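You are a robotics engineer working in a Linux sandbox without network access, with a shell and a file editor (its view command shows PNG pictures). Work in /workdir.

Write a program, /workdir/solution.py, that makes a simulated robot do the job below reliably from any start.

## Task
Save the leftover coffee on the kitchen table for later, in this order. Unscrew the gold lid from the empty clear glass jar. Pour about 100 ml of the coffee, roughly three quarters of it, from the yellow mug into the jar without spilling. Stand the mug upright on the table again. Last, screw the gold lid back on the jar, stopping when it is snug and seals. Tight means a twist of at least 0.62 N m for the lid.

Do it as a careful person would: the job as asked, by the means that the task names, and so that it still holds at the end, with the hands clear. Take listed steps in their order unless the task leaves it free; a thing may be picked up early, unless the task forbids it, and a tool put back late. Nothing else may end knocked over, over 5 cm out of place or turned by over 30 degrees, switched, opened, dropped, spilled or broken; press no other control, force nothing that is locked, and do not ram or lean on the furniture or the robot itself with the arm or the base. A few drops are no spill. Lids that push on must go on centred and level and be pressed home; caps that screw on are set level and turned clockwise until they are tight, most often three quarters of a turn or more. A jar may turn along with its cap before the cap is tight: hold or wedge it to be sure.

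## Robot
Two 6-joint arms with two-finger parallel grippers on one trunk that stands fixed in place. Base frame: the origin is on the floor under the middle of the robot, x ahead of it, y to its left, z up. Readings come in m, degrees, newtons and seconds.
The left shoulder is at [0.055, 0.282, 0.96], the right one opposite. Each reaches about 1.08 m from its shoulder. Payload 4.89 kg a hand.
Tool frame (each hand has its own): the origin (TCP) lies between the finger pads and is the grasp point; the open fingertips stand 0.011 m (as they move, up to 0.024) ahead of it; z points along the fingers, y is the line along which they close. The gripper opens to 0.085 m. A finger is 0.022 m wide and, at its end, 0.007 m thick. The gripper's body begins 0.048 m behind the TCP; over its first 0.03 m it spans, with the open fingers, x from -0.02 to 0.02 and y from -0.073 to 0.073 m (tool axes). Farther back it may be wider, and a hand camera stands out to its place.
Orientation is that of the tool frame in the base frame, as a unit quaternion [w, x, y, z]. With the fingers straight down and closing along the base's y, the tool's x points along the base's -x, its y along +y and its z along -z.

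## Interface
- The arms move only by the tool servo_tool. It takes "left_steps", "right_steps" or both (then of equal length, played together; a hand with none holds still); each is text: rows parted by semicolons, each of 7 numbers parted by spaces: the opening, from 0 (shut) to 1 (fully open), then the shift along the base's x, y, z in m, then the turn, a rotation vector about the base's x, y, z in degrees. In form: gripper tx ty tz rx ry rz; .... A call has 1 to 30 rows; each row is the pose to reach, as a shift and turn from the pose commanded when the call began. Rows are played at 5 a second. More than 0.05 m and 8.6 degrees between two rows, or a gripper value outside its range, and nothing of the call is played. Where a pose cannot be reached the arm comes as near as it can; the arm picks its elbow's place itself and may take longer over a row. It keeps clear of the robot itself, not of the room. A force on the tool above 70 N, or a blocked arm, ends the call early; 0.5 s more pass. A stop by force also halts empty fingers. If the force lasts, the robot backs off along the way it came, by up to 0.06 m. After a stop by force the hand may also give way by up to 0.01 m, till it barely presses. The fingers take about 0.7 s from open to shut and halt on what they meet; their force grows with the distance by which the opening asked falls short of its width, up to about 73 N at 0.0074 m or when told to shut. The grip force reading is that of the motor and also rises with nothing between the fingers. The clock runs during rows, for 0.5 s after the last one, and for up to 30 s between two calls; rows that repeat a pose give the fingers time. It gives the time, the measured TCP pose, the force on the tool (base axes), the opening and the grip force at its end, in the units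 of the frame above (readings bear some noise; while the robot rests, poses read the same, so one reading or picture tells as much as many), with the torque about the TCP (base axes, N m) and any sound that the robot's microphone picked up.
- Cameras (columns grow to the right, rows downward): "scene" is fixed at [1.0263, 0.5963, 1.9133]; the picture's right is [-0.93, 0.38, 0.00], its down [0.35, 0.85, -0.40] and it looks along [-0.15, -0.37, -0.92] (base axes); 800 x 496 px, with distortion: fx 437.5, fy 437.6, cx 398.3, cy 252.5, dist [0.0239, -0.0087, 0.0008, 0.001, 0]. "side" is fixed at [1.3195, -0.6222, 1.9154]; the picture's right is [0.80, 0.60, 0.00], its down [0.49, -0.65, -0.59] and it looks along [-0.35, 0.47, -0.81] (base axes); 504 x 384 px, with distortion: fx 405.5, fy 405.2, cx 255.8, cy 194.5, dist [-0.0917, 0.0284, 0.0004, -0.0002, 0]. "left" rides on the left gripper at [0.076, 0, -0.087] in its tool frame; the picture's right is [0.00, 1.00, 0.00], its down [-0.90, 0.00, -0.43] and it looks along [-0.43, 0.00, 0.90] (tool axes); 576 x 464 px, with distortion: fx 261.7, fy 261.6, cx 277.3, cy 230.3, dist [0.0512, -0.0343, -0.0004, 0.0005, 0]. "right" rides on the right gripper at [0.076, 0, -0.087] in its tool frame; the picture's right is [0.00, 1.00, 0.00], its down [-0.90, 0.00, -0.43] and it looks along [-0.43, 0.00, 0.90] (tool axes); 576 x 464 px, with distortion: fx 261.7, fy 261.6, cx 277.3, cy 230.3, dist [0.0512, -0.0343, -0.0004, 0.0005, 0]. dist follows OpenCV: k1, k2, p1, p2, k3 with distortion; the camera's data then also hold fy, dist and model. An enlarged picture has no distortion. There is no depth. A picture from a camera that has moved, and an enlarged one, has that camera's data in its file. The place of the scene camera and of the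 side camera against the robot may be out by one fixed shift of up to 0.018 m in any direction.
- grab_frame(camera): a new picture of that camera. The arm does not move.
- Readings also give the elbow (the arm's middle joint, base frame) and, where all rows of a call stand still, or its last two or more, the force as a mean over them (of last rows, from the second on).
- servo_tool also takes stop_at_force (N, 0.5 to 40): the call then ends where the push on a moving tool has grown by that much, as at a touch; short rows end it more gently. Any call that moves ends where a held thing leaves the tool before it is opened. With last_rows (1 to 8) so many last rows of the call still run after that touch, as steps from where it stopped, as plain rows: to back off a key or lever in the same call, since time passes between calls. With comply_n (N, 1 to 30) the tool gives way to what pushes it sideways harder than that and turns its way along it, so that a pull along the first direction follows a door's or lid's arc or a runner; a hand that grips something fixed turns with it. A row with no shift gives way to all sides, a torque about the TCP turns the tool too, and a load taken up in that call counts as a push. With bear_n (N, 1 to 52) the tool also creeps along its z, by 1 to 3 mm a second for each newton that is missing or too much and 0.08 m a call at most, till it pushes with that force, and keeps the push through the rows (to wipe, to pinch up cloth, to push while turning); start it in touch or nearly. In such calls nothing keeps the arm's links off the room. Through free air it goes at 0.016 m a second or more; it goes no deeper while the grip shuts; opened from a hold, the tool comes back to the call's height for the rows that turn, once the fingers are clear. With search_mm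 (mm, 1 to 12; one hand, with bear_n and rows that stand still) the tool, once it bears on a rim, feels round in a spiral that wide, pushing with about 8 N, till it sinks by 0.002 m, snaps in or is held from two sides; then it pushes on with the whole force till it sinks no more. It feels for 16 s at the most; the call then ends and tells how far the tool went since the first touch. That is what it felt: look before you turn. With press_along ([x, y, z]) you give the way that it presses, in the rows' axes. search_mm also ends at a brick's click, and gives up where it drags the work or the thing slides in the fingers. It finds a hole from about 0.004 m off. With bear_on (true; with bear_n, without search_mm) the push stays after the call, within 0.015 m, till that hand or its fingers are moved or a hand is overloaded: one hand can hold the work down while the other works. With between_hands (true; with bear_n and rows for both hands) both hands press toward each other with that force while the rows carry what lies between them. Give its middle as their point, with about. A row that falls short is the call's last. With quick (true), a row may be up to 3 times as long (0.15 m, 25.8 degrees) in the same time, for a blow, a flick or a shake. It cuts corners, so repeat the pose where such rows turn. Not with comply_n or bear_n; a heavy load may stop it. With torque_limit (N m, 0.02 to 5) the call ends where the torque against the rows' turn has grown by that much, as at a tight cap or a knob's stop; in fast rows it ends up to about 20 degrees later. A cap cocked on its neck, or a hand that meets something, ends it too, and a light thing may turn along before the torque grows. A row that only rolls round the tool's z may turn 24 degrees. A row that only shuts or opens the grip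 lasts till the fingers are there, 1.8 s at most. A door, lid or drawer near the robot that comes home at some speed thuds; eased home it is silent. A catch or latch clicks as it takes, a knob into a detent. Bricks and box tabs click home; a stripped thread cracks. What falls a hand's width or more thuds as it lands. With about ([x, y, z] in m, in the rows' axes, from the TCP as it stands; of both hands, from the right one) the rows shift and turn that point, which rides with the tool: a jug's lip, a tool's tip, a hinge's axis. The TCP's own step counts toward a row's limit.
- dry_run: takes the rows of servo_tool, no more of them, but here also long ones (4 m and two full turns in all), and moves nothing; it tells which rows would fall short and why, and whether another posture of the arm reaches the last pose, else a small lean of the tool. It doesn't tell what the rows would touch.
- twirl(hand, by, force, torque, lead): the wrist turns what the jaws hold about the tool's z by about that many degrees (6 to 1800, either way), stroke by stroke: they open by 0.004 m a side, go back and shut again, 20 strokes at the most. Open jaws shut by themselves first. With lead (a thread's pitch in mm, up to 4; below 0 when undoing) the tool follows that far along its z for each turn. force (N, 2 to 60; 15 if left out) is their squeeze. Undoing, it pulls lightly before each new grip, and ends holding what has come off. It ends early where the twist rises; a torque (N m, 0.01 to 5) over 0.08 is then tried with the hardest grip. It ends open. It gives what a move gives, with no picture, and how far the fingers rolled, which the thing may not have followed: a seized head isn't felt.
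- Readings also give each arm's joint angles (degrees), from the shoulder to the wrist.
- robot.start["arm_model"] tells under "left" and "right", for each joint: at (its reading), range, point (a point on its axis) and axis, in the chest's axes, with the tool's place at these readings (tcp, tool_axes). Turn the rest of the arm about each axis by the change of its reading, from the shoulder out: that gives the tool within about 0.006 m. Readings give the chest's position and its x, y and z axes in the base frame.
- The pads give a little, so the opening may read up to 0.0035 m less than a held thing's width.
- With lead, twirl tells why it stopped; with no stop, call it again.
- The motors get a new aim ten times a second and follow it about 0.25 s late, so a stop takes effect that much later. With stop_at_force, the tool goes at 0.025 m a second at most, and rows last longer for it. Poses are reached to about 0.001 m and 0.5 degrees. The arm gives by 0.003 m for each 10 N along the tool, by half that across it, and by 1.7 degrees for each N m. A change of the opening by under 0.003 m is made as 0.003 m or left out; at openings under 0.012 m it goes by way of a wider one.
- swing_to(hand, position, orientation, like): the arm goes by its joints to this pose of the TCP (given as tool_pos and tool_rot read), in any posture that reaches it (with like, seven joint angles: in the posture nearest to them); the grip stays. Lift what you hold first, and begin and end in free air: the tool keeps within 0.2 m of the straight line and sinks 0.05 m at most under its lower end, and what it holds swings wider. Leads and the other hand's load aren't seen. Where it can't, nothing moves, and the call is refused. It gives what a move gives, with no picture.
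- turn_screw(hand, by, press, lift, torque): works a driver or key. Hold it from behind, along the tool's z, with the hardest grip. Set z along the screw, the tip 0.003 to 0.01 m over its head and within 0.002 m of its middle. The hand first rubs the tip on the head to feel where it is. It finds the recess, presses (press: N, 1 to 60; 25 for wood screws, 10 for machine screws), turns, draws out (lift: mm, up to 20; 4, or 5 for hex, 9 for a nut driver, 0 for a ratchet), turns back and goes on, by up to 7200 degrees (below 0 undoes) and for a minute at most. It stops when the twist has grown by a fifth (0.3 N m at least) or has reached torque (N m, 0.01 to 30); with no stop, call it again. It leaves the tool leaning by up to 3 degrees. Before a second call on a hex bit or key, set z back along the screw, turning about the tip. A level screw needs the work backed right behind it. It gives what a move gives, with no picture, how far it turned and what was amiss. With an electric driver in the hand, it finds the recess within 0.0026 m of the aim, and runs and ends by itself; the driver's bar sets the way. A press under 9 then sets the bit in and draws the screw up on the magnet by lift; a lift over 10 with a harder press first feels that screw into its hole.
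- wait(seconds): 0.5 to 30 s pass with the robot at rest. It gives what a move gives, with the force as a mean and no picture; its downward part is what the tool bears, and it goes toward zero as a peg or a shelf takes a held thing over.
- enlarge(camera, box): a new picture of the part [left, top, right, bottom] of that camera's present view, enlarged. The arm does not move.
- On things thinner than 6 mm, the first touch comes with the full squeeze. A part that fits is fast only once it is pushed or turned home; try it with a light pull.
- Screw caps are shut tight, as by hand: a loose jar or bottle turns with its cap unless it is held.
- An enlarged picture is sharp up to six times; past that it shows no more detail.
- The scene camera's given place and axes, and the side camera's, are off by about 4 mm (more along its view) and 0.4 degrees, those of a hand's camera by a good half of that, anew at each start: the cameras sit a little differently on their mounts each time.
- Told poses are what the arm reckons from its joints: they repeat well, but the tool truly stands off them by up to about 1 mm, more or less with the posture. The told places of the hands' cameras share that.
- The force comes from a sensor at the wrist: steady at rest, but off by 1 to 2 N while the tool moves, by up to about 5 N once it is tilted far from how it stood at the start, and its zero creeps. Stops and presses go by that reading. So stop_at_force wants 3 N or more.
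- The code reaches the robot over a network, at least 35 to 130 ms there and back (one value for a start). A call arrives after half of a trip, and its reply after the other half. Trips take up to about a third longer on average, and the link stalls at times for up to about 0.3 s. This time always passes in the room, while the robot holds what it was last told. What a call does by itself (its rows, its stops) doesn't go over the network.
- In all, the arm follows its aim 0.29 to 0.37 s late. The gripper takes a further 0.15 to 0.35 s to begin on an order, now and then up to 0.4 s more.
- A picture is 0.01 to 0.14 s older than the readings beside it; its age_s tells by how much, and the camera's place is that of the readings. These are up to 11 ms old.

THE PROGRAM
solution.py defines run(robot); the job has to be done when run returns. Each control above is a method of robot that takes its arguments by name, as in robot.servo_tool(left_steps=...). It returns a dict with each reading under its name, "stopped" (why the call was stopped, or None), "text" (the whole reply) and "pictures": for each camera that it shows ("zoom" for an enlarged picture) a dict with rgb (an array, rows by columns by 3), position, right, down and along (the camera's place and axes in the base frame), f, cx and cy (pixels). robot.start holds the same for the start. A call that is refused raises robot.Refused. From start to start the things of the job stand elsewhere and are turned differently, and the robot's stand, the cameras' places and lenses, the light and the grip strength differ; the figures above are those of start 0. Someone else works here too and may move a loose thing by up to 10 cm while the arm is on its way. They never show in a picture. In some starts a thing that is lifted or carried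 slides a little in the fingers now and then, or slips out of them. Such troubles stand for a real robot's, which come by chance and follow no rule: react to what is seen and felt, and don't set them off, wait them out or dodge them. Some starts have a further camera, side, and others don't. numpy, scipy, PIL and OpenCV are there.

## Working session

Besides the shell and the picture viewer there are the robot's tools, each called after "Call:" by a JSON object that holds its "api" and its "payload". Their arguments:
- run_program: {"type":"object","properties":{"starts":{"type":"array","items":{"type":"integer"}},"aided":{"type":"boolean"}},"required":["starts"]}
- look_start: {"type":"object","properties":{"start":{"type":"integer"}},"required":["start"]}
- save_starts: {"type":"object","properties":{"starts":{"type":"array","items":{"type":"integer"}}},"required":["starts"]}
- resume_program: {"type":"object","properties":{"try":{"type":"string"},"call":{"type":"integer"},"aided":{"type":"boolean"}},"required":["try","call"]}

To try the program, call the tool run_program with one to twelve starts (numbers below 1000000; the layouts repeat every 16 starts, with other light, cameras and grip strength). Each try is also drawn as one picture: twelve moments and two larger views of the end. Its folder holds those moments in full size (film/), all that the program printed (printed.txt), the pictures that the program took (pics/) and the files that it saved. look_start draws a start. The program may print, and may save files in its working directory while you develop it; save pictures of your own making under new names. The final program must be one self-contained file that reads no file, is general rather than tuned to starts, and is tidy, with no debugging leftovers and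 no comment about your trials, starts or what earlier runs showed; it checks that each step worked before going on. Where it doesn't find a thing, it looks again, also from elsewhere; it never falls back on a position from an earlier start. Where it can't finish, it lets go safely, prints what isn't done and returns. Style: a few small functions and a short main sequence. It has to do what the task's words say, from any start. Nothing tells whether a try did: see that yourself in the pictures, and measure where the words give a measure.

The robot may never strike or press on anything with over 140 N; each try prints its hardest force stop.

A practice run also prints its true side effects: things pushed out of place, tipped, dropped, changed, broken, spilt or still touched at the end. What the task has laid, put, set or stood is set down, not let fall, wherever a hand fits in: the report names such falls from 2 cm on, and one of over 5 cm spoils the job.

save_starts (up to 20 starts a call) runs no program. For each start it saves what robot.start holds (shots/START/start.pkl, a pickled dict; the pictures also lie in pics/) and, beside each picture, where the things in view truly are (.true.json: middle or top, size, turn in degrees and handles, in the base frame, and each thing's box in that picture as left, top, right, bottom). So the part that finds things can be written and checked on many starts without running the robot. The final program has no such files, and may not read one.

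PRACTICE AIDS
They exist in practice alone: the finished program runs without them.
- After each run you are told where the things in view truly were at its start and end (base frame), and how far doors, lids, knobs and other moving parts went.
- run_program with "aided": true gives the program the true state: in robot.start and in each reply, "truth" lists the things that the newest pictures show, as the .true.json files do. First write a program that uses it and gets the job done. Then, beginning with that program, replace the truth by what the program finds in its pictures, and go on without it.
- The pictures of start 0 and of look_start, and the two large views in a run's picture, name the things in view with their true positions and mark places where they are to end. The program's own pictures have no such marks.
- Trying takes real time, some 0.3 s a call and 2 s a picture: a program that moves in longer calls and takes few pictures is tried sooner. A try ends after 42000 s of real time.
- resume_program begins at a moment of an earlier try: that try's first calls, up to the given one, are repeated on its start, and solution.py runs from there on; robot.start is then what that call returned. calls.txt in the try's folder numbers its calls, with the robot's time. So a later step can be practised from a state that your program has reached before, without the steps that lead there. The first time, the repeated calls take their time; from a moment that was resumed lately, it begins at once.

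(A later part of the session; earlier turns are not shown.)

View /workdir/runs/025_start48/film.png

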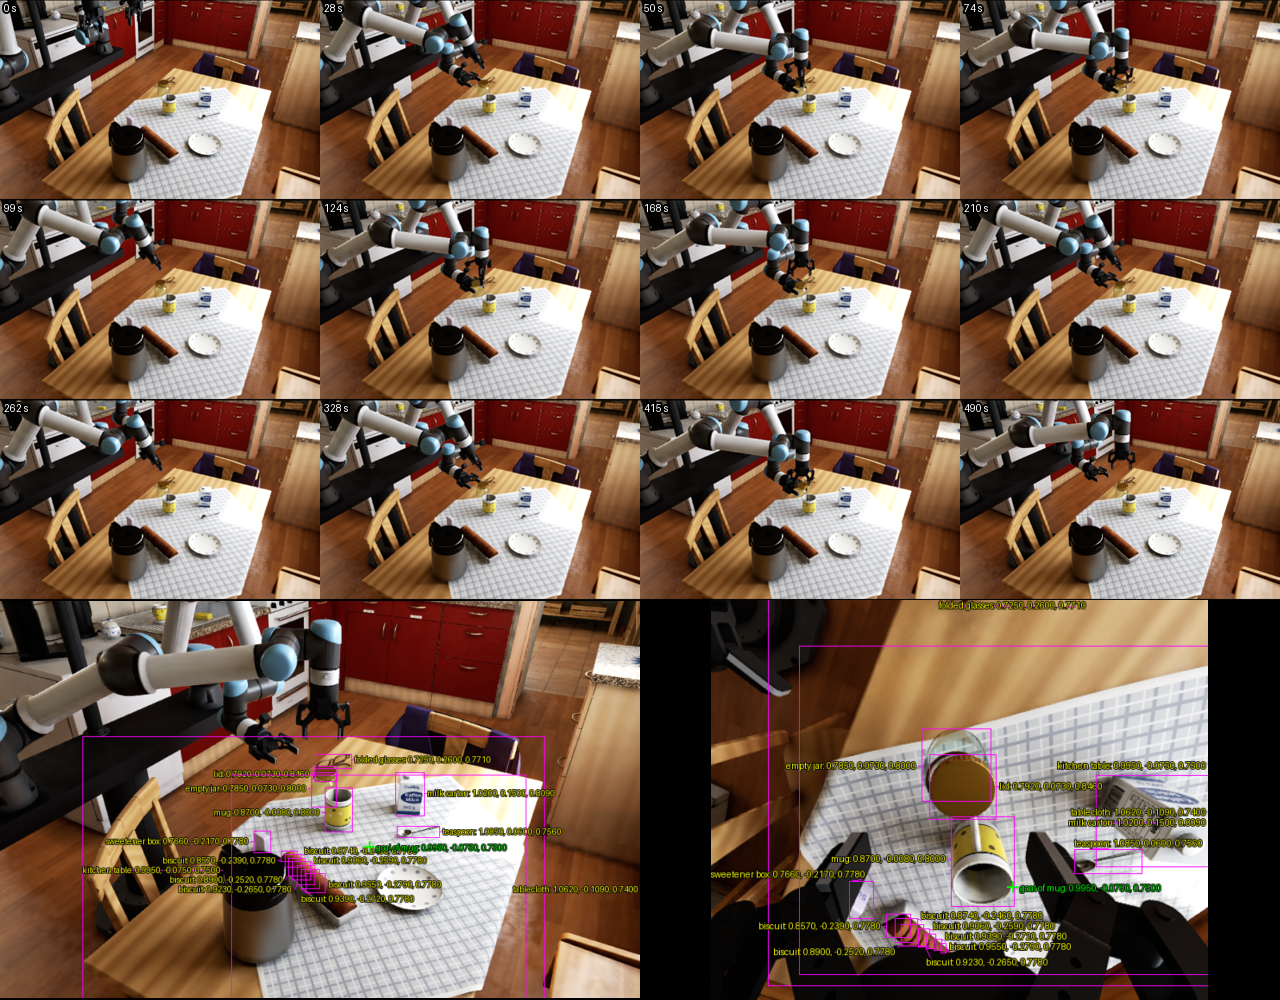

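```bash
cd /workdir && cat main.py
```

```text
"""Unscrew a jar, pour 100 ml of coffee into it from a mug, and screw it shut again.

The right hand works the lid while the left hand steadies the jar. The left hand
pours while the right hand holds the jar clear of the tablecloth. Things are found
with the hands' cameras. A step that goes wrong is begun again with empty hands.
Lengths are in metres and angles in degrees.
"""
from contextlib import suppress

import numpy as np
from scipy import ndimage, optimize
from scipy.spatial.transform import Rotation

POUR_ML, TIGHT_NM, MISHAPS = 100, 0.8, 8

UP = np.array([0.0, 0.0, 1.0])
TABLE = 0.751                               # height of the table top with its cloth
JAR_HEIGHT, JAR_WIDTH, JAR_MOUTH, JAR_BORE = 0.099, 0.073, 0.028, 0.0355
RING_HEIGHT, CAPPED_HEIGHT = 0.078, 0.102   # the gold ring on the jar's neck; the lid's top
LID_HEIGHT, LID_WIDTH = 0.015, 0.0625
MUG_HEIGHT, MUG_WIDTH, MUG_BORE, MUG_DEPTH = 0.096, 0.073, 0.0325, 0.094

CAMERA = np.array([0.076, 0.0, -0.087])     # a hand's camera in its tool frame
JAR_PITCH, JAR_LIFT, POUR_HEADING = 8, 0.018, -100
LID_REACH = np.array([0.06, -0.42, 0.0]), 0.875     # middle and radius of where the hands
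MUG_REACH = np.array([0.15, 0.315, 0.0]), 0.91      # can turn the lid, take the mug and pour
POUR_REACH = np.array([0.09, 0.59, 0.0]), 0.89


class Failed(Exception):
    """A step did not work."""


# ---------------------------------------------------------------- geometry

def level(heading):
    """Level unit vector(s) toward a heading."""
    a = np.radians(heading)
    return np.stack([np.cos(a), np.sin(a), 0 * a], axis=-1)


def heading_of(vector):
    return float(np.degrees(np.arctan2(vector[1], vector[0])))


def aim(heading, pitch):
    """Tool orientation with the fingers toward a heading and pitched down."""
    return Rotation.from_euler("ZYZ", [heading, 90 + pitch, 180], degrees=True)


def at_height(point, height):
    """The place over a point at a height above the table."""
    return np.array([point[0], point[1], TABLE + height])


def apart(a, b):
    """Level distance(s) between points."""
    return np.linalg.norm((a - b)[..., :2], axis=-1)


def within(reach, points):
    """How far points lie inside a hand's reach."""
    return reach[1] - apart(points, reach[0])


def grid(span, step):
    """All shifts within +-span along x, y and z."""
    axes = [step * np.arange(-round(s / step), round(s / step) + 1) for s in span]
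    return np.stack(np.meshgrid(*axes, indexing="ij"), axis=-1)


# ------------------------------------------------------------------ vision

def sample(pic, image, points):
    """Values of an image where the camera sees these points."""
    rays = points - pic["position"]
    x, y = (rays @ pic[axis] / (rays @ pic["along"]) for axis in ("right", "down"))
    k1, k2, p1, p2, k3 = pic.get("dist", np.zeros(5))
    r2 = np.minimum(x * x + y * y, 2.5)
    gain = 1 + r2 * (k1 + r2 * (k2 + r2 * k3))
    u = pic["cx"] + pic["f"] * (x * gain + 2 * p1 * x * y + p2 * (r2 + 2 * x * x))
    v = pic["cy"] + pic.get("fy", pic["f"]) * (y * gain + 2 * p2 * x * y + p1 * (r2 + 2 * y * y))
    return ndimage.map_coordinates(image, [v, u], order=1, mode="nearest")


def darkness(pic):
    return -np.sqrt(pic["rgb"].max(axis=2) / 255 + 0.05)


def goldness(pic):
    green, blue = pic["rgb"][..., 1].astype(float), pic["rgb"][..., 2]
    return (green - blue) / (green + blue + 20)


def fit_outline(pic, image, points, inward, span, contrast):
    """Shift an outline within +-span until the image rises inward all along it.

    Returns the shift and a score of up to 1.
    """
    def score(shifts, gap):
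        places = points + shifts[..., None, :]
        rise = sample(pic, image, places + gap * inward) - sample(pic, image, places - gap * inward)
        return np.tanh(rise / contrast).mean(axis=-1)

    pixel = np.linalg.norm(points.mean(axis=0) - pic["position"]) / pic["f"]
    step, free = max(2 * pixel, max(span) / 80), np.array(span) > 0
    shifts = grid(span, step).reshape(-1, 3)
    best = shifts[score(shifts, step).argmax()]
    for gap in (2 * pixel, pixel):
        options = {"initial_simplex": np.vstack([best, best + step * np.eye(3)]), "xatol": 3e-5}
        best = free * optimize.minimize(lambda s: -score(free * s, gap), best,
                                        method="Nelder-Mead", options=options).x
    return best, float(score(best, 2 * pixel))


# The round things: feature, its contrast, least score, and the radii of their
# edges (negative where the feature lies outside the edge).
CIRCLES = {
    "lid": (goldness, 0.15, 0.75, [0.0307]),
    "near lid": (goldness, 0.15, 0.5, [0.0307]),
    "ring": (goldness, 0.1, 0.56, [0.0315, -0.0285]),     # gold ring on the jar's neck
    "coffee": (darkness, 0.25, 0.55, [MUG_BORE]),
    "near coffee": (darkness, 0.07, 0.5, [MUG_BORE]),
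    "rim": (darkness, 0.1, 0.27, [0.0344, -0.0362]),      # the mug's white rim
}


def find_circle(pic, kind, near, span):
    """Middle of a level round thing within +-span of a point, or None."""
    feature, contrast, least, radii = CIRCLES[kind]
    out = level(np.arange(0, 360, 7.5))
    points = near + np.vstack([abs(r) * out for r in radii])
    inward = np.vstack([-np.sign(r) * out for r in radii])
    if "lid" in kind:       # toward the camera its lower edge is the outline
        points[:, 2] -= 0.003 + 0.014 * (out @ (pic["position"] - near) > 0.01)
    shift, score = fit_outline(pic, feature(pic), points, inward, span, contrast)
    return near + shift if score > least else None


def expect(pic, kind, near, span):
    """Middle of a round thing that has to be within +-span of a point."""
    found = find_circle(pic, kind, near, span)
    if found is None or np.any(abs(found - near) > np.add(span, 0.001)):
        raise Failed(f"the {kind.split()[-1]} is not where it should be")
    return found


def find_handle(pic, mug):
    """Heading of the mug's handle: a bright bar with dark sides."""
    headings = np.arange(0, 360, 2)
    out, dark = level(headings)[:, None], darkness(pic)
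    bar = at_height(mug, 0.08) + np.linspace(0.042, 0.058, 9)[:, None] * out
    middle = sample(pic, dark, bar)
    sides = sum(np.max([sample(pic, dark, bar + side * width * np.cross(UP, out))
                        for width in (0.003, 0.004, 0.005)], axis=0) for side in (-1, 1))
    return headings[(np.median(sides - 2 * middle, axis=1) - 2 * middle.std(axis=1)).argmax()]


def find_fingers(pic, pos, rot):
    """How far the open pads seem shifted in the tool frame, and the fit's score."""
    edges = [([x, 0.0426, 0.0115], [0, 1, 0]) for x in np.linspace(-0.008, 0.008, 8)]
    edges += [([-0.011, 0.0426, z], [0, 1, 0]) for z in np.linspace(-0.018, 0.006, 8)]
    edges += [([0.011, y, 0.0115], [0, 0, -1.2]) for y in np.linspace(0.0436, 0.0476, 5)]
    edges = np.vstack([edges, np.array(edges) * [1, -1, 1]])
    shift, score = fit_outline(pic, darkness(pic), pos + rot.apply(edges[:, 0]),
                               rot.apply(edges[:, 1]), [0.009] * 3, 0.3)
    return rot.inv().apply(shift), score


def jar_ml(pic, jar):
    """What the jar holds, from the height of the dark column in a side view, or None."""
    toward = heading_of(pic["position"] - jar) + np.arange(-55, 56, 5)
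    near, far, dark = JAR_BORE * level(toward), -JAR_BORE * level(toward), darkness(pic)
    foot = at_height(jar, 0.003)
    shift, foot_score = fit_outline(pic, dark, foot + near, UP, [0.008, 0.008, 0], 0.2)
    surface = foot + shift + 0.022 * UP + np.vstack([near, far])
    rise, score = fit_outline(pic, dark, surface, -UP, [0, 0, 0.016], 0.2)
    return 1e6 * np.pi * JAR_BORE ** 2 * (0.022 + rise[2]) if min(foot_score, score) > 0.5 else None


class Table:
    """Where the things stand, and how much bare table there is around each spot."""

    STEP = 0.003

    def __init__(self):
        self.jar = self.lid = self.mug = self.handle = self.coffee_ml = self.spots = self.room = None

    def chart(self, views):
        """Tell the table top from the floor by colour, and from raised things by parallax."""
        self.spots = at_height((self.jar + self.mug) / 2, 0) + grid([0.3, 0.3, 0], self.STEP)[:, :, 0]
        first, second = (np.log([ndimage.gaussian_filter(sample(pic, colour + 20.0, self.spots), 1)
                                 for colour in np.moveaxis(pic["rgb"], 2, 0)]) for pic in views)
        change, red = first - second, first[0] - first[1]
        raised = abs(change - np.median(change, axis=(1, 2), keepdims=True)).max(axis=0) > 0.12
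        for pic in views:       # the jar is no obstacle to itself
            for lean in (0, 0.15, 0.3):
                raised &= apart(self.spots, self.jar + lean * (self.jar - pic["position"])) > 0.055
        floor = red - np.percentile(red, 30) > 0.42
        taken = ndimage.binary_opening(raised | floor, np.ones((2, 2)))
        self.room = self.STEP * ndimage.distance_transform_edt(np.pad(~taken, 1))[1:-1, 1:-1]

    def mug_gap(self, points):
        """Level distance(s) to the mug's body or handle."""
        return np.minimum(apart(points, self.mug) - MUG_WIDTH / 2,
                          apart(points, self.mug + 0.056 * level(self.handle)) - 0.012)

    def best_spot(self, near, *margins):
        """The spot nearest to a point at which all margins hold."""
        margin = np.min(margins, axis=0)
        cost = apart(self.spots, near) - 20 * np.minimum(margin, 0)
        best = np.unravel_index(cost.argmin(), cost.shape)
        if margin[best] < -0.015:
            raise Failed("there is no free spot on the table")
        return self.spots[best]


# -------------------------------------------------------------------- arms

class Arm:
    """One arm, moved by absolute poses. Both arms share the newest readings."""

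    def __init__(self, robot, side, readings):
        self.robot, self.side, self.readings = robot, side, readings
        self.sign = 1 if side == "left" else -1
        self.width, self.home = 1.0, None
        self.view = aim(-55 * self.sign, 64.5)      # turns the camera straight down
        self.camera_error, self.camera_score = np.zeros(3), 0.56

    def read(self, name):
        return np.array(self.readings[f"{self.side}_{name}"])

    @property
    def pos(self):
        return self.read("tool_pos")

    @property
    def rot(self):
        return Rotation.from_quat(np.roll(self.read("tool_rot"), -1))

    def call(self, control, **arguments):
        try:
            reply = getattr(self.robot, control)(**arguments)
        except self.robot.Refused as refusal:
            raise Failed(f"the {self.side} arm refused ({refusal})") from refusal
        self.readings.update(reply)
        return reply

    def play(self, poses, **options):
        """Pass through poses, five a second. False if the motion was stopped."""
        pos, rot = self.pos, self.rot
        for first in range(0, len(poses), 30):
            part = poses[first:first + 30]
            rows = ([self.width, *(p - pos), *(r * rot.inv()).as_rotvec(degrees=True)] for p, r in part)
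            steps = ";".join(" ".join(f"{value:.5f}" for value in row) for row in rows)
            pos, rot = part[-1]
            stopped = self.call("servo_tool", **{self.side + "_steps": steps}, **options)["stopped"]
            if stopped or np.linalg.norm(self.pos - pos) > 0.015:
                return False
        return True

    def reach(self, pos=None, rot=None, step=0.03, turn=8, **options):
        """Go straight toward a pose. False if the motion was stopped."""
        shift = np.zeros(3) if pos is None else pos - self.pos
        spin = np.zeros(3) if rot is None else (rot * self.rot.inv()).as_rotvec(degrees=True)
        rows = int(max(np.linalg.norm(shift) / step, np.linalg.norm(spin) / turn)) + 1
        return self.play([(self.pos + part * shift, Rotation.from_rotvec(part * spin, degrees=True) * self.rot)
                          for part in np.arange(1, rows + 1) / rows], **options)

    def move(self, pos=None, rot=None, **options):
        """Go straight to a pose through free air."""
        if not self.reach(pos, rot, **options):
            raise Failed(f"the {self.side} arm did not get there ({self.readings['stopped'] or 'out of reach'})")

    def stand_by(self, sideways):
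        """Swing clear of the things, into the posture for grasping from the side or from above."""
        rot = aim(-12 * self.sign, JAR_PITCH) if sideways else self.view
        joints = [14, 43, 0, 112, 60, -84, 0] if sideways else [14, 30, 0, 90, 140, 65, 140]
        if self.pos[2] < TABLE + 0.24:
            self.reach(at_height(self.pos, 0.25))
        for aside in (0.26, 0.33, 0.4):
            place = np.array([0.58, aside * self.sign, 1.08])
            with suppress(Failed):
                self.call("swing_to", hand=self.side, position=place.tolist(),
                          orientation=np.roll(rot.as_quat(), 1).tolist(), like=joints)
                return
            self.reach(place)
        raise Failed(f"the {self.side} arm cannot change its posture")

    def grip(self, width):
        self.width = width
        self.play([(self.pos, self.rot)] * 2)

    def holds(self, width):
        return self.width == 0 and abs(self.read("opening") - width) < 0.004

    def grasp(self, pos, rot, width):
        """Feel forward to a pose and shut the hand on a thing that wide."""
        if self.reach(pos, rot, step=0.005, stop_at_force=8):
            self.grip(0)
            self.home = self.pos, self.rot
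        if not self.holds(width):
            raise Failed(f"the {self.side} hand missed its grasp")

    def set_down(self, pos, rot):
        """Lower the held thing until it rests on something, at about this pose."""
        self.move(np.append(pos[:2], max(self.pos[2], pos[2] + 0.01)), rot, step=0.02, turn=5)
        if self.pos[2] > pos[2] + 0.05:
            self.move(pos + 0.045 * UP, rot, step=0.015)
        if self.reach(pos - 0.012 * UP, rot, step=0.003, stop_at_force=4) or self.read("opening") < 0.05:
            raise Failed(f"the {self.side} hand did not feel its load come to rest")
        self.home = self.pos, self.rot

    def let_go(self):
        """Open the hand and draw it back along its fingers."""
        self.grip(1)
        self.home = None
        self.move(self.pos - self.rot.apply(UP) * [0.16, 0.16, 0.08] + 0.02 * UP)

    def recover(self):
        """Put back what the hand still carries, and get it clear."""
        with suppress(Failed):
            if self.home and self.read("opening") > 0.05 and np.linalg.norm(self.pos - self.home[0]) > 0.005:
                self.set_down(*self.home)
        with suppress(Failed):
            if self.home or self.pos[2] < TABLE + 0.2:
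                self.let_go()

    def look(self):
        """A picture of the hand's camera."""
        pic = dict(self.call("grab_frame", camera=self.side)["pictures"][self.side])
        pic.update({key: np.array(pic[key]) for key in ("position", "right", "down", "along")})
        if self.width == 1 and pic["along"][2] < -0.98:     # the open fingers tell the camera's true place
            error, score = find_fingers(pic, self.pos, self.rot)
            if score > self.camera_score:
                self.camera_error, self.camera_score = error, score
        pic["position"] = pic["position"] - self.rot.apply(self.camera_error)
        return pic

    def look_from(self, place, rot=None):
        """A picture from a place, or from as near as the arm gets."""
        rot = self.view if rot is None else rot
        self.reach(place - rot.apply(CAMERA), rot, step=0.04 if self.width else 0.02, turn=8 if self.width else 5)
        return self.look()


def search(arm, kind, near, rot=None):
    """Find a round thing from straight above, looking around its last place if need be."""
    for offset in ([0, 0, 0.23], [0, 0, 0.38], [0.1, 0, 0.38], [0, -0.15, 0.38], [0, 0.15, 0.38], [-0.1, 0, 0.38]):
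        place, view = near, near + offset
        for _ in range(4):
            pic = arm.look_from(at_height(view, max(view[2] - TABLE, 0.32)), rot)
            found = find_circle(pic, kind, place, [0.02, 0.02, 0])
            if found is None:
                found = find_circle(pic, kind, place, [0.8 * (pic["position"][2] - near[2])] * 2 + [0])
            if found is None:
                break
            if apart(found, view) < 0.02 and view[2] - near[2] < 0.3:
                return found, pic
            place, view = found, found + 0.23 * UP
    raise Failed(f"the {kind} is not to be seen")


# --------------------------------------------------------------------- jar

def jar_heading(hand, table):
    """A hand's heading to the jar, turned as far as it takes to miss the mug."""
    outline = np.array([[0.02, 0.05], [0, 0.052], [-0.02, 0.058], [-0.04, 0.072], [-0.06, 0.077],
                        [-0.09, 0.077], [-0.12, 0.077], [-0.16, 0.077], [-0.1, 0], [-0.2, 0]])

    def cost(heading):
        points = [table.jar + ahead * level(heading) + side * aside * level(heading + 90)
                  for ahead, aside in outline for side in (-1, 1)]
        return abs(heading - best) + 1e4 * max(0, 0.012 - table.mug_gap(np.array(points)).min())

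    best = heading_of(table.jar - [0.3, 0.11 + 0.09 * hand.sign, 0])
    return min(best + np.arange(-48, 43, 3), key=cost) if hand.side == "left" else best


def hold_jar(hand, eye, table, kind, view=None):
    """Take the jar by its side with one hand, under the other hand's camera. Returns the heading."""
    table.jar, _ = search(eye, kind, at_height(table.jar, CAPPED_HEIGHT if kind == "lid" else RING_HEIGHT), view)
    heading = jar_heading(hand, table)
    ahead, rot = level(heading), aim(heading, JAR_PITCH)
    grasp = at_height(table.jar, 0.059) - 0.003 * ahead
    hand.move(grasp - 0.17 * ahead + 0.14 * UP, rot)
    hand.move(grasp - 0.065 * ahead + 0.015 * UP, rot)
    expect(eye.look(), kind, table.jar, [0.003, 0.003, 0])
    hand.grasp(grasp, rot, JAR_WIDTH)
    draw_jar_near(hand, table)
    return heading


def draw_jar_near(hand, table):
    """Stand the held jar where both hands can work on it and the mug is out of the way."""
    def margins(points):
        lid = [] if table.lid is None else [apart(points, table.lid) - 0.12]
        return [within(LID_REACH, points), within(POUR_REACH, points), table.mug_gap(points) - 0.065, *lid]

    if min(margins(table.jar)) > -0.005:
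        return
    spot = table.best_spot(table.jar, table.room - 0.048, *margins(table.spots))
    shift = (spot - table.jar) * [1, 1, 0]
    blocked = table.mug_gap(table.jar + np.outer(np.linspace(0.1, 1, 10), shift)).min() < 0.05
    pos, rot = hand.home
    hand.move(pos + (0.12 if blocked else JAR_LIFT) * UP, step=0.015)
    hand.set_down(pos + shift, rot)
    table.jar = table.jar + shift


def lift_jar(right, left, table, view):
    """Hold the open jar clear of the tablecloth. Returns where its ring then is."""
    hold_jar(right, left, table, "ring", view)
    low = expect(left.look(), "ring", table.jar, [0.015] * 3)
    right.move(right.pos + JAR_LIFT * UP, step=0.006)
    pic = left.look()
    if expect(pic, "ring", low + 0.012 * UP, [0.015] * 3)[2] < low[2] + JAR_LIFT - 0.005:
        raise Failed("the jar has slid down in the fingers")
    return expect(pic, "ring", table.jar + JAR_LIFT * UP, [0.015, 0.015, 0])


# --------------------------------------------------------------------- lid

def take_lid(right, lid, heading):
    """Find the lid near a place and grip it from above. Returns where it is."""
    lid, _ = search(right, "lid", lid)
    rot = aim(heading(lid), 90)
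    right.move(lid + 0.06 * UP, rot)
    expect(right.look(), "near lid", lid, [0.004, 0.004, 0])
    right.grasp(lid + 0.008 * UP, rot, LID_WIDTH)
    return lid


def lid_heading(table, lid):
    """The right hand's heading over the lid, with its camera away from the nearest tall thing."""
    away = lid - min(table.mug, table.jar, key=lambda thing: apart(thing, lid))
    return float(np.clip(heading_of(away) % 360, 120, 225))


def turn_lid(right, degrees, rise=0.0, rate=10, **options):
    """Roll the right hand about the vertical. False if the motion was stopped."""
    rot = Rotation.from_euler("z", degrees, degrees=True) * right.rot
    return right.reach(right.pos + rise * UP, rot, turn=rate, **options)


def regrip_lid(right, pos, heading):
    """Open a little, roll back to a heading and grip the lid again."""
    right.grip(0.86)
    right.move(pos, aim(heading, 90), turn=20)
    right.grip(0)
    right.home = right.pos, right.rot
    if not right.holds(LID_WIDTH):
        raise Failed("the lid is no longer between the fingers")


def unscrew(right, table, heading):
    """Undo the lid in quarter turns until a light pull lifts it off."""
    table.jar = take_lid(right, at_height(table.jar, CAPPED_HEIGHT), lambda lid: heading + 135)
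    for stroke in range(10):
        turn_lid(right, 90, rise=0.001)
        if stroke >= 2 and right.reach(right.pos + 0.012 * UP, step=0.002, stop_at_force=6):
            return
        regrip_lid(right, at_height(table.jar, CAPPED_HEIGHT + 0.009 + 0.0008 * stroke), heading + 135)
    raise Failed("the lid does not come off")


def lay_lid(right, table):
    """Set the lid down on a free spot."""
    right.move(at_height(right.pos, CAPPED_HEIGHT + 0.04))
    spot = table.best_spot(table.jar + [0, -0.18, 0], table.room - 0.06, within(LID_REACH, table.spots),
                           table.mug_gap(table.spots) - 0.08, table.jar[1] - 0.15 - table.spots[..., 1])
    right.set_down(at_height(spot, LID_HEIGHT + 0.008), aim(lid_heading(table, spot), 90))
    table.lid = spot
    right.let_go()


def seat_lid(right, table, heading):
    """Fetch the lid and set it level on the jar's neck."""
    table.jar, _ = search(right, "ring", at_height(table.jar, RING_HEIGHT))
    table.lid = take_lid(right, table.lid, lambda lid: lid_heading(table, lid))
    right.move(at_height(right.pos, CAPPED_HEIGHT + 0.04))
    right.set_down(at_height(table.jar, CAPPED_HEIGHT + 0.014), aim(heading + 225, 90))


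def tighten(right, heading):
    """Turn the lid clockwise until it resists, then on in small steps until it is tight."""
    for stroke in range(8):
        if not turn_lid(right, -87, rate=6 if stroke < 2 else 3, bear_n=5, torque_limit=0.3):
            break
        regrip_lid(right, at_height(right.pos, CAPPED_HEIGHT + 0.01), heading + 225)
    if stroke < 2:
        raise Failed("the lid jams before it is down")
    for _ in range(15):
        turn_lid(right, -2, rate=1)
        if right.read("torque")[2] > TIGHT_NM:
            print(f"The lid is tight at {right.read('torque')[2]:.2f} N m.")
            return
    raise Failed("the lid does not get tight")


# --------------------------------------------------------------------- mug

def mug_ml(depth, tilt=0):
    """What the mug holds with the coffee that far under its lip, at a tilt."""
    x = (np.arange(200) + 0.5) / 100 * MUG_BORE - MUG_BORE
    deep = np.maximum(MUG_DEPTH - depth - (MUG_BORE - x) * np.tan(np.radians(tilt)), 0)
    return 1e6 * np.sum(2 * np.sqrt(MUG_BORE ** 2 - x ** 2) * deep) * MUG_BORE / 100


def brim_tilt(ml):
    """The tilt at which that much coffee stands at the mug's lip."""
    return min(np.arange(20, 88, 0.1), key=lambda tilt: abs(mug_ml(0, tilt) - ml))


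class HeldMug:
    """How the mug sits in the left hand and how full it is, seen while it is near upright."""

    def __init__(self, left):
        pic, ahead = left.look(), left.rot.apply(UP)
        rim = expect(pic, "rim", left.pos + 0.008 * UP, [0.012, 0.012, 0.028])
        if rim[2] < left.pos[2] + 0.012 or not left.holds(MUG_WIDTH):
            raise Failed("the mug has slid down in the fingers")
        axis = rim - expect(pic, "near coffee", rim - 0.06 * UP, [0.02, 0.02, 0.036])
        self.ml = mug_ml(np.linalg.norm(axis))
        self.pitch = np.degrees(np.arcsin(-ahead[2]) - np.arctan2(axis @ level(heading_of(ahead)), axis[2]))
        self.rim = left.rot.inv().apply(rim - left.pos)
        self.lip = self.rim + aim(0, self.pitch).inv().apply([0.035, 0, 0])

    def standing(self, place, heading):
        """Tool pose for the mug standing on the table."""
        rot = aim(heading, self.pitch)
        return at_height(place, MUG_HEIGHT) - rot.apply(self.rim), rot

    def tilted(self, tilt):
        return aim(POUR_HEADING, self.pitch + tilt)

    def pouring(self, jar, tilt, gap=0.012, short=0.008):
        """Tool pose for the mug tilted over the lifted jar, with a gap between its wall and the mouth."""
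        rot, t = self.tilted(tilt), np.radians(tilt)
        height = JAR_LIFT + JAR_HEIGHT + (gap + (JAR_MOUTH - short) * np.cos(t)) / np.sin(t)
        return at_height(jar, height) - short * level(POUR_HEADING) - rot.apply(self.lip), rot


def take_mug(left, table):
    """Grasp the mug from above and behind, with its handle under the palm, and lift it."""
    table.mug, pic = search(left, "coffee", at_height(table.mug, 0.04))
    table.handle = find_handle(pic, table.mug)
    heading = -50 + np.clip((table.handle - 130 + 180) % 360 - 180, -90, 90) * 0.7
    pitch = np.interp(within(MUG_REACH, table.mug), [0, 0.04], [45, 55])
    grasp, rot = at_height(table.mug, MUG_HEIGHT - 0.024), aim(heading, pitch)
    left.move(grasp + 0.06 * UP - 0.02 * level(heading), rot)
    expect(left.look(), "rim", at_height(table.mug, MUG_HEIGHT), [0.005, 0.005, 0.015])
    left.grasp(grasp, rot, MUG_WIDTH)
    left.move(grasp + 0.13 * UP, rot, step=0.012)
    return HeldMug(left)


def tip_out(left, jar, mug, keep_ml):
    """Pour all but so much in one brisk tilt, since a thin stream would cling to the mug's wall."""
    first, last = brim_tilt(mug.ml), brim_tilt(keep_ml - 12)    # 12 ml are still running at the end
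    tilts = [*np.arange(first - 2, last, 7), *[last] * 7, *np.arange(last - 8, first - 17, -8)]
    upright = left.pos, left.rot
    if left.reach(*mug.pouring(jar, first - 9), step=0.01, turn=3):
        left.play([mug.pouring(jar, tilt) for tilt in tilts])
    left.move(*upright, step=0.015, turn=4)


# ------------------------------------------------------------------- steps

def stand_clear(left, right, table):
    right.stand_by(sideways=False)
    left.stand_by(sideways=True)


def survey(left, right, table):
    """Find the jar and the mug, and chart the bare table around them."""
    left.stand_by(sideways=True)
    middle = at_height([0.8, 0.0], 0.04)
    pic = right.look_from(at_height(middle, 0.47))
    guess = find_circle(pic, "coffee", middle, [0.3, 0.3, 0])
    table.mug, close = search(right, "coffee", middle if guess is None else guess)
    table.handle = find_handle(close, table.mug)
    middle = at_height(middle, CAPPED_HEIGHT)
    guess = find_circle(pic, "lid", middle, [0.3, 0.3, 0])
    table.jar, _ = search(right, "lid", middle if guess is None else guess)
    above = at_height((table.jar + table.mug) / 2, 0.47)
    table.chart([right.look_from(above + shift) for shift in ([-0.01, -0.03, 0], [-0.05, -0.11, 0])])


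def open_jar(left, right, table):
    """Take the lid off the jar if it is on, and see that it lies on the table."""
    stand_clear(left, right, table)
    ring = at_height(table.jar, RING_HEIGHT)
    if find_circle(right.look_from(ring + 0.25 * UP), "ring", ring, [0.12, 0.12, 0]) is None:
        unscrew(right, table, hold_jar(left, right, table, "lid"))
        lay_lid(right, table)
        left.let_go()
    table.lid, _ = search(right, "lid", at_height(table.jar if table.lid is None else table.lid, LID_HEIGHT))


def pour(left, right, table):
    """Pour the coffee, measure it in the jar and top it up if it is too little."""
    right.stand_by(sideways=True)
    left.stand_by(sideways=False)
    mug = take_mug(left, table)
    table.coffee_ml = table.coffee_ml or mug.ml
    for _ in range(3):
        ring = lift_jar(right, left, table, mug.tilted(min(brim_tilt(mug.ml) - 15, 42)))
        left.move(rot=mug.tilted(0), turn=5)
        tip_out(left, ring, HeldMug(left), table.coffee_ml - POUR_ML)
        right.set_down(*right.home)
        right.let_go()
        poured = jar_ml(right.look(), ring) or table.coffee_ml - HeldMug(left).ml
        print(f"The jar holds {poured:.0f} ml of coffee.")
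        if poured > 0.9 * POUR_ML:
            return
    raise Failed("too little coffee was poured")


def stand_mug(left, right, table):
    """Set the mug down where it was, and see that it stands upright."""
    if left.holds(MUG_WIDTH):
        left.set_down(*HeldMug(left).standing(table.mug, heading_of(left.home[1].apply(UP))))
        left.let_go()
    table.mug, _ = search(left, "rim", at_height(table.mug, MUG_HEIGHT))


def close_jar(left, right, table):
    """Screw the lid on. One that sits askew from a first go is taken off again."""
    open_jar(left, right, table)
    heading = hold_jar(left, right, table, "ring")
    seat_lid(right, table, heading)
    tighten(right, heading)
    right.let_go()
    expect(right.look(), "near lid", at_height(table.jar, CAPPED_HEIGHT), [0.01, 0.01, 0])
    left.let_go()


def run(robot):
    readings, table = dict(robot.start), Table()
    left, right = Arm(robot, "left", readings), Arm(robot, "right", readings)
    steps, mishaps = [survey, open_jar, pour, stand_mug, close_jar, stand_clear], 0
    while steps and mishaps < MISHAPS:
        try:
            steps[0](left, right, table)
            steps.pop(0)
        except Failed as problem:
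            mishaps += 1
            print(f"Mishap: {problem}.")
            right.recover()
            left.recover()
    if steps:
        print("Not done:", ", ".join(step.__name__.replace("_", " ") for step in steps))
```

```bash
cd /workdir && cat dev.py faults.py lg.sh tg.py sl.py; ls runs | tail -30
```

```text
# ======== development logging ========
np.set_printoptions(precision=4, suppress=True, linewidth=200)
LOG = open("log.txt", "w")
def log(*a): print(*a, file=LOG, flush=True)
N = [0]; SEEN = {}
_call = Arm.call
def _logged(s, control, **k):
    try: r = _call(s, control, **k)
    except Exception as e:
        log("REFUSED", control, s.side, e); raise
    T = {t["name"]: t for t in r.get("truth") or []}
    tr = [f"{n[-3:]}{T[n]['centre']} {T[n]['yaw']:.0f}/{T[n]['tilt']}".replace(", ", ",") for n in ("empty jar", "lid", "mug") if n in T]
    for n, t in T.items():
        if n in ("empty jar", "lid", "mug", "biscuit") or "centre" not in t: continue
        if n in SEEN and np.linalg.norm(np.array(t["centre"]) - SEEN[n]) > 0.0015: log("     MOVED", n, SEEN[n], t["centre"]); del SEEN[n]
        SEEN.setdefault(n, np.array(t["centre"]))
    if control in ("grab_frame", "enlarge"):
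        N[0] += 1; log(f"  pic {s.side[0]} #{N[0]}"); return r
    extra = [l[:230] for l in r["text"].split("\n") if not l.startswith(("t:", "left_", "right_", "chest")) and "joints allow" not in l]
    o = {a: b for a, b in k.items() if not a.endswith("steps") and a not in ("hand", "position", "orientation", "like")}
    log(f"[{control[:5]} {s.side[0]} t={r.get('t')}] p={s.pos} f={s.read('ft_force')} mz={s.read('torque')[2]} o={s.read('opening')}", o or "", extra or "", *tr)
    return r
Arm.call = _logged
_fit = fit_outline
LAST = [0]
def fit_outline(*a):
    r = _fit(*a); LAST[0] = r[1]; return r
def _wrap(name, show=None):
    f = globals()[name]
    def g(*a, **k):
        if not show: log("==", name)
        r = f(*a, **k)
        if show: log("    ", name, *show(a, r))
        return r
    globals()[name] = g
_wrap("find_circle", lambda a, r: (a[1], r, round(LAST[0], 2)))
_wrap("jar_ml", lambda a, r: (r and round(r, 1), round(LAST[0], 2)))
_wrap("find_handle", lambda a, r: (r,))
_wrap("find_fingers", lambda a, r: (np.round(r[0] * 1000, 1), round(r[1], 2)))
for _n in "hold_jar unscrew lay_lid take_mug tip_out seat_lid tighten".split(): _wrap(_n)
_init = HeldMug.__init__
def _held(s, *a):
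    _init(s, *a); log(f"     HELD ml={s.ml:.1f} pitch={s.pitch:.1f} rim={s.rim}")
HeldMug.__init__ = _held

_recover = Arm.recover
def _rec(s): log("== recover", s.side); _recover(s)
Arm.recover = _rec

# ======== development fault injection, by layout ========
LAYOUT = {(0.779,0.11):0,(0.795,0.062):2,(0.69,0.09):3,(0.686,0.097):4,(0.747,0.106):5,(0.818,0.106):6,(0.69,0.097):7,(0.742,0.054):8,
          (0.695,0.093):9,(0.715,0.11):11,(0.686,0.096):12,(0.688,0.1):13,(0.75,0.096):14,(0.813,0.108):15}
def once(name, fault):
    """Replace the first call of a function."""
    f = globals()[name]
    def g(*a, **k):
        globals()[name] = f; log("== FAULT", name); return fault(f, *a, **k)
    globals()[name] = g
def drop(arm, rise):
    arm.move(arm.pos + rise * UP, step=0.01); arm.width = 1.0; arm.play([(arm.pos, arm.rot)] * 3); arm.grip(0)
    raise Failed("injected: the held thing left the tool")
def lid_drop_jar(rise): once("lay_lid", lambda f, right, table: drop(right, rise))
def lid_drop_table():
    def fault(f, right, table, heading):
        take_lid(right, table.lid, lambda lid: lid_heading(table, lid)); drop(right, 0.03)
    once("seat_lid", fault)
def short_pour(ml): once("tip_out", lambda f, left, jar, mug, keep: f(left, jar, mug, keep + ml))
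def seat_off(dx, dy):
    def fault(f, right, table, heading):
        sd = right.set_down; right.set_down = lambda p, r: sd(p + [dx, dy, 0], r)
        try: f(right, table, heading)
        finally: del right.set_down
    once("seat_lid", fault)
def move_mug(dx, dy, turn=0):
    def fault(f, left, table):
        old = table.mug.copy(); mug = f(left, table); new = table.mug + [dx, dy, 0]
        h = heading_of(left.rot.apply(UP)) + turn
        left.set_down(*mug.standing(new, h)); left.let_go(); left.stand_by(False); table.mug = old
        return f(left, table)
    once("take_mug", fault)
def move_jar(dx, dy):
    def fault(f, right, table, heading):
        left = ARMS[0]; p, r = left.home; left.move(p + 0.02 * UP); left.set_down(p + [dx, dy, 0], r); left.let_go()
        raise Failed("injected: jar moved")
    once("unscrew", fault)
def move_lid(dx, dy):
    def fault(f, right, table, heading):
        take_lid(right, table.lid, lambda lid: lid_heading(table, lid)); p, r = right.home
        right.move(p + 0.03 * UP); right.set_down(p + [dx, dy, 0], r); right.let_go()
        return f(right, table, heading)
    once("seat_lid", fault)
ARMS = []
_ai = Arm.__init__
def _ai2(s, *a): _ai(s, *a); ARMS.append(s)
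Arm.__init__ = _ai2
_run = run
def run(robot):
    jar = [t for t in robot.start["truth"] if t["name"] == "empty jar"][0]["centre"]
    k = LAYOUT.get((round(jar[0], 3), round(jar[1], 3)), 10 if jar[0] > 0.85 else 1)
    log("layout", k, FAULTS.get(k)); exec(FAULTS.get(k, ""))
    _run(robot)
#!/bin/bash
sed -e 's/\[servo /[/' -e 's/  */ /g' -e 's/stopped in row \([0-9]*\) ([a-z ]*): /R\1 /' -e 's/the force on the tool changed.*got"\]/touch/' -e "s/'stop_at_force'/saf/" /workdir/runs/$1/log.txt | cut -c1-${W:-190}
import re,sys,glob
for d in sorted(glob.glob(f'runs/{sys.argv[1]}_start*')):
    L=open(d+'/log.txt').read().split('\n')
    i=max(k for k,l in enumerate(L) if l.startswith('== tighten')) if any(l.startswith('== tighten') for l in L) else None
    if i is None: print(d,'no tighten'); continue
    out=[]
    for l in L[i-1:]:
        m=re.search(r' r t=.*?p=\[(.*?)\].*mz=(\S+) o=(\S+)',l)
        if not m: continue
        lid=re.search(r'lid\[[^\]]*,([\d.]+)\] (-?\d+)/(\d+)',l); jar=re.search(r'jar\[[^\]]*\] (-?\d+)/',l)
        if float(m[3])>0.08: out.append(f"end {(int(lid[2])-int(jar[1]))%360 if lid and jar else ''}"); break
        if float(m[3])>0.07: continue
        z=float(m[1].split()[2])
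        tag='B' if 'bear_n' in l else 'W' if 'wait' in l else ''
        out.append(f"{tag}{z*1000:.0f}:{float(m[2]):.2f}@{(int(lid[2])-int(jar[1]))%360 if lid and jar else ''}")
    print(d[5:],' '.join(out))
# height of things relative to the hand that holds them, call by call: prints changes
import re,sys,glob,numpy as np
for pat in sys.argv[1:]:
  for d in sorted(glob.glob(f'runs/{pat}')):
    prev={}; out=[]; sec=''
    for l in open(d+'/log.txt'):
        if l.startswith('=='): sec=l.split()[1]
        m=re.search(r' ([lr]) t=([\d.]+)\] p=\[(.*?)\].* o=(\S+)',l)
        if not m: continue
        h,t,p,o=m[1],m[2],np.array(m[3].split(),float),float(m[4])
        if 'left the tool' in l: out.append(f'{sec}@{t}:OUT')
        T={n:np.array(eval(c)) for n,c in re.findall(r'(jar|lid|mug)(\[[^\]]*\])',l)}
        name=('lid' if o<0.066 else min(('jar','mug'),key=lambda n:np.linalg.norm(T[n]-p) if n in T else 9)) if o<0.0755 else None
        if name not in T or sec in('unscrew','tighten'): prev.pop(h,None); continue
        r=np.linalg.norm(T[name]-p)
        if h in prev and prev[h][0]==name and abs(r-prev[h][1])>0.003 and r<0.08: out.append(f'{sec}@{t}:{name}{(r-prev[h][1])*1000:+.0f}')
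        prev[h]=name,r
    if out: print(d[5:],*out)
023_start40
023_start41
023_start43
023_start44
023_start45
023_start46
023_start47
023_start48
024_start1001
024_start2018
024_start3011
024_start31415
024_start40
024_start40004
024_start4242
024_start50005
024_start600006
024_start700007
024_start812345
024_start98765
025_start4242
025_start48
025_start51
025_start52
025_start53
025_start55
025_start56
025_start600006
025_start62
025_start98765
```

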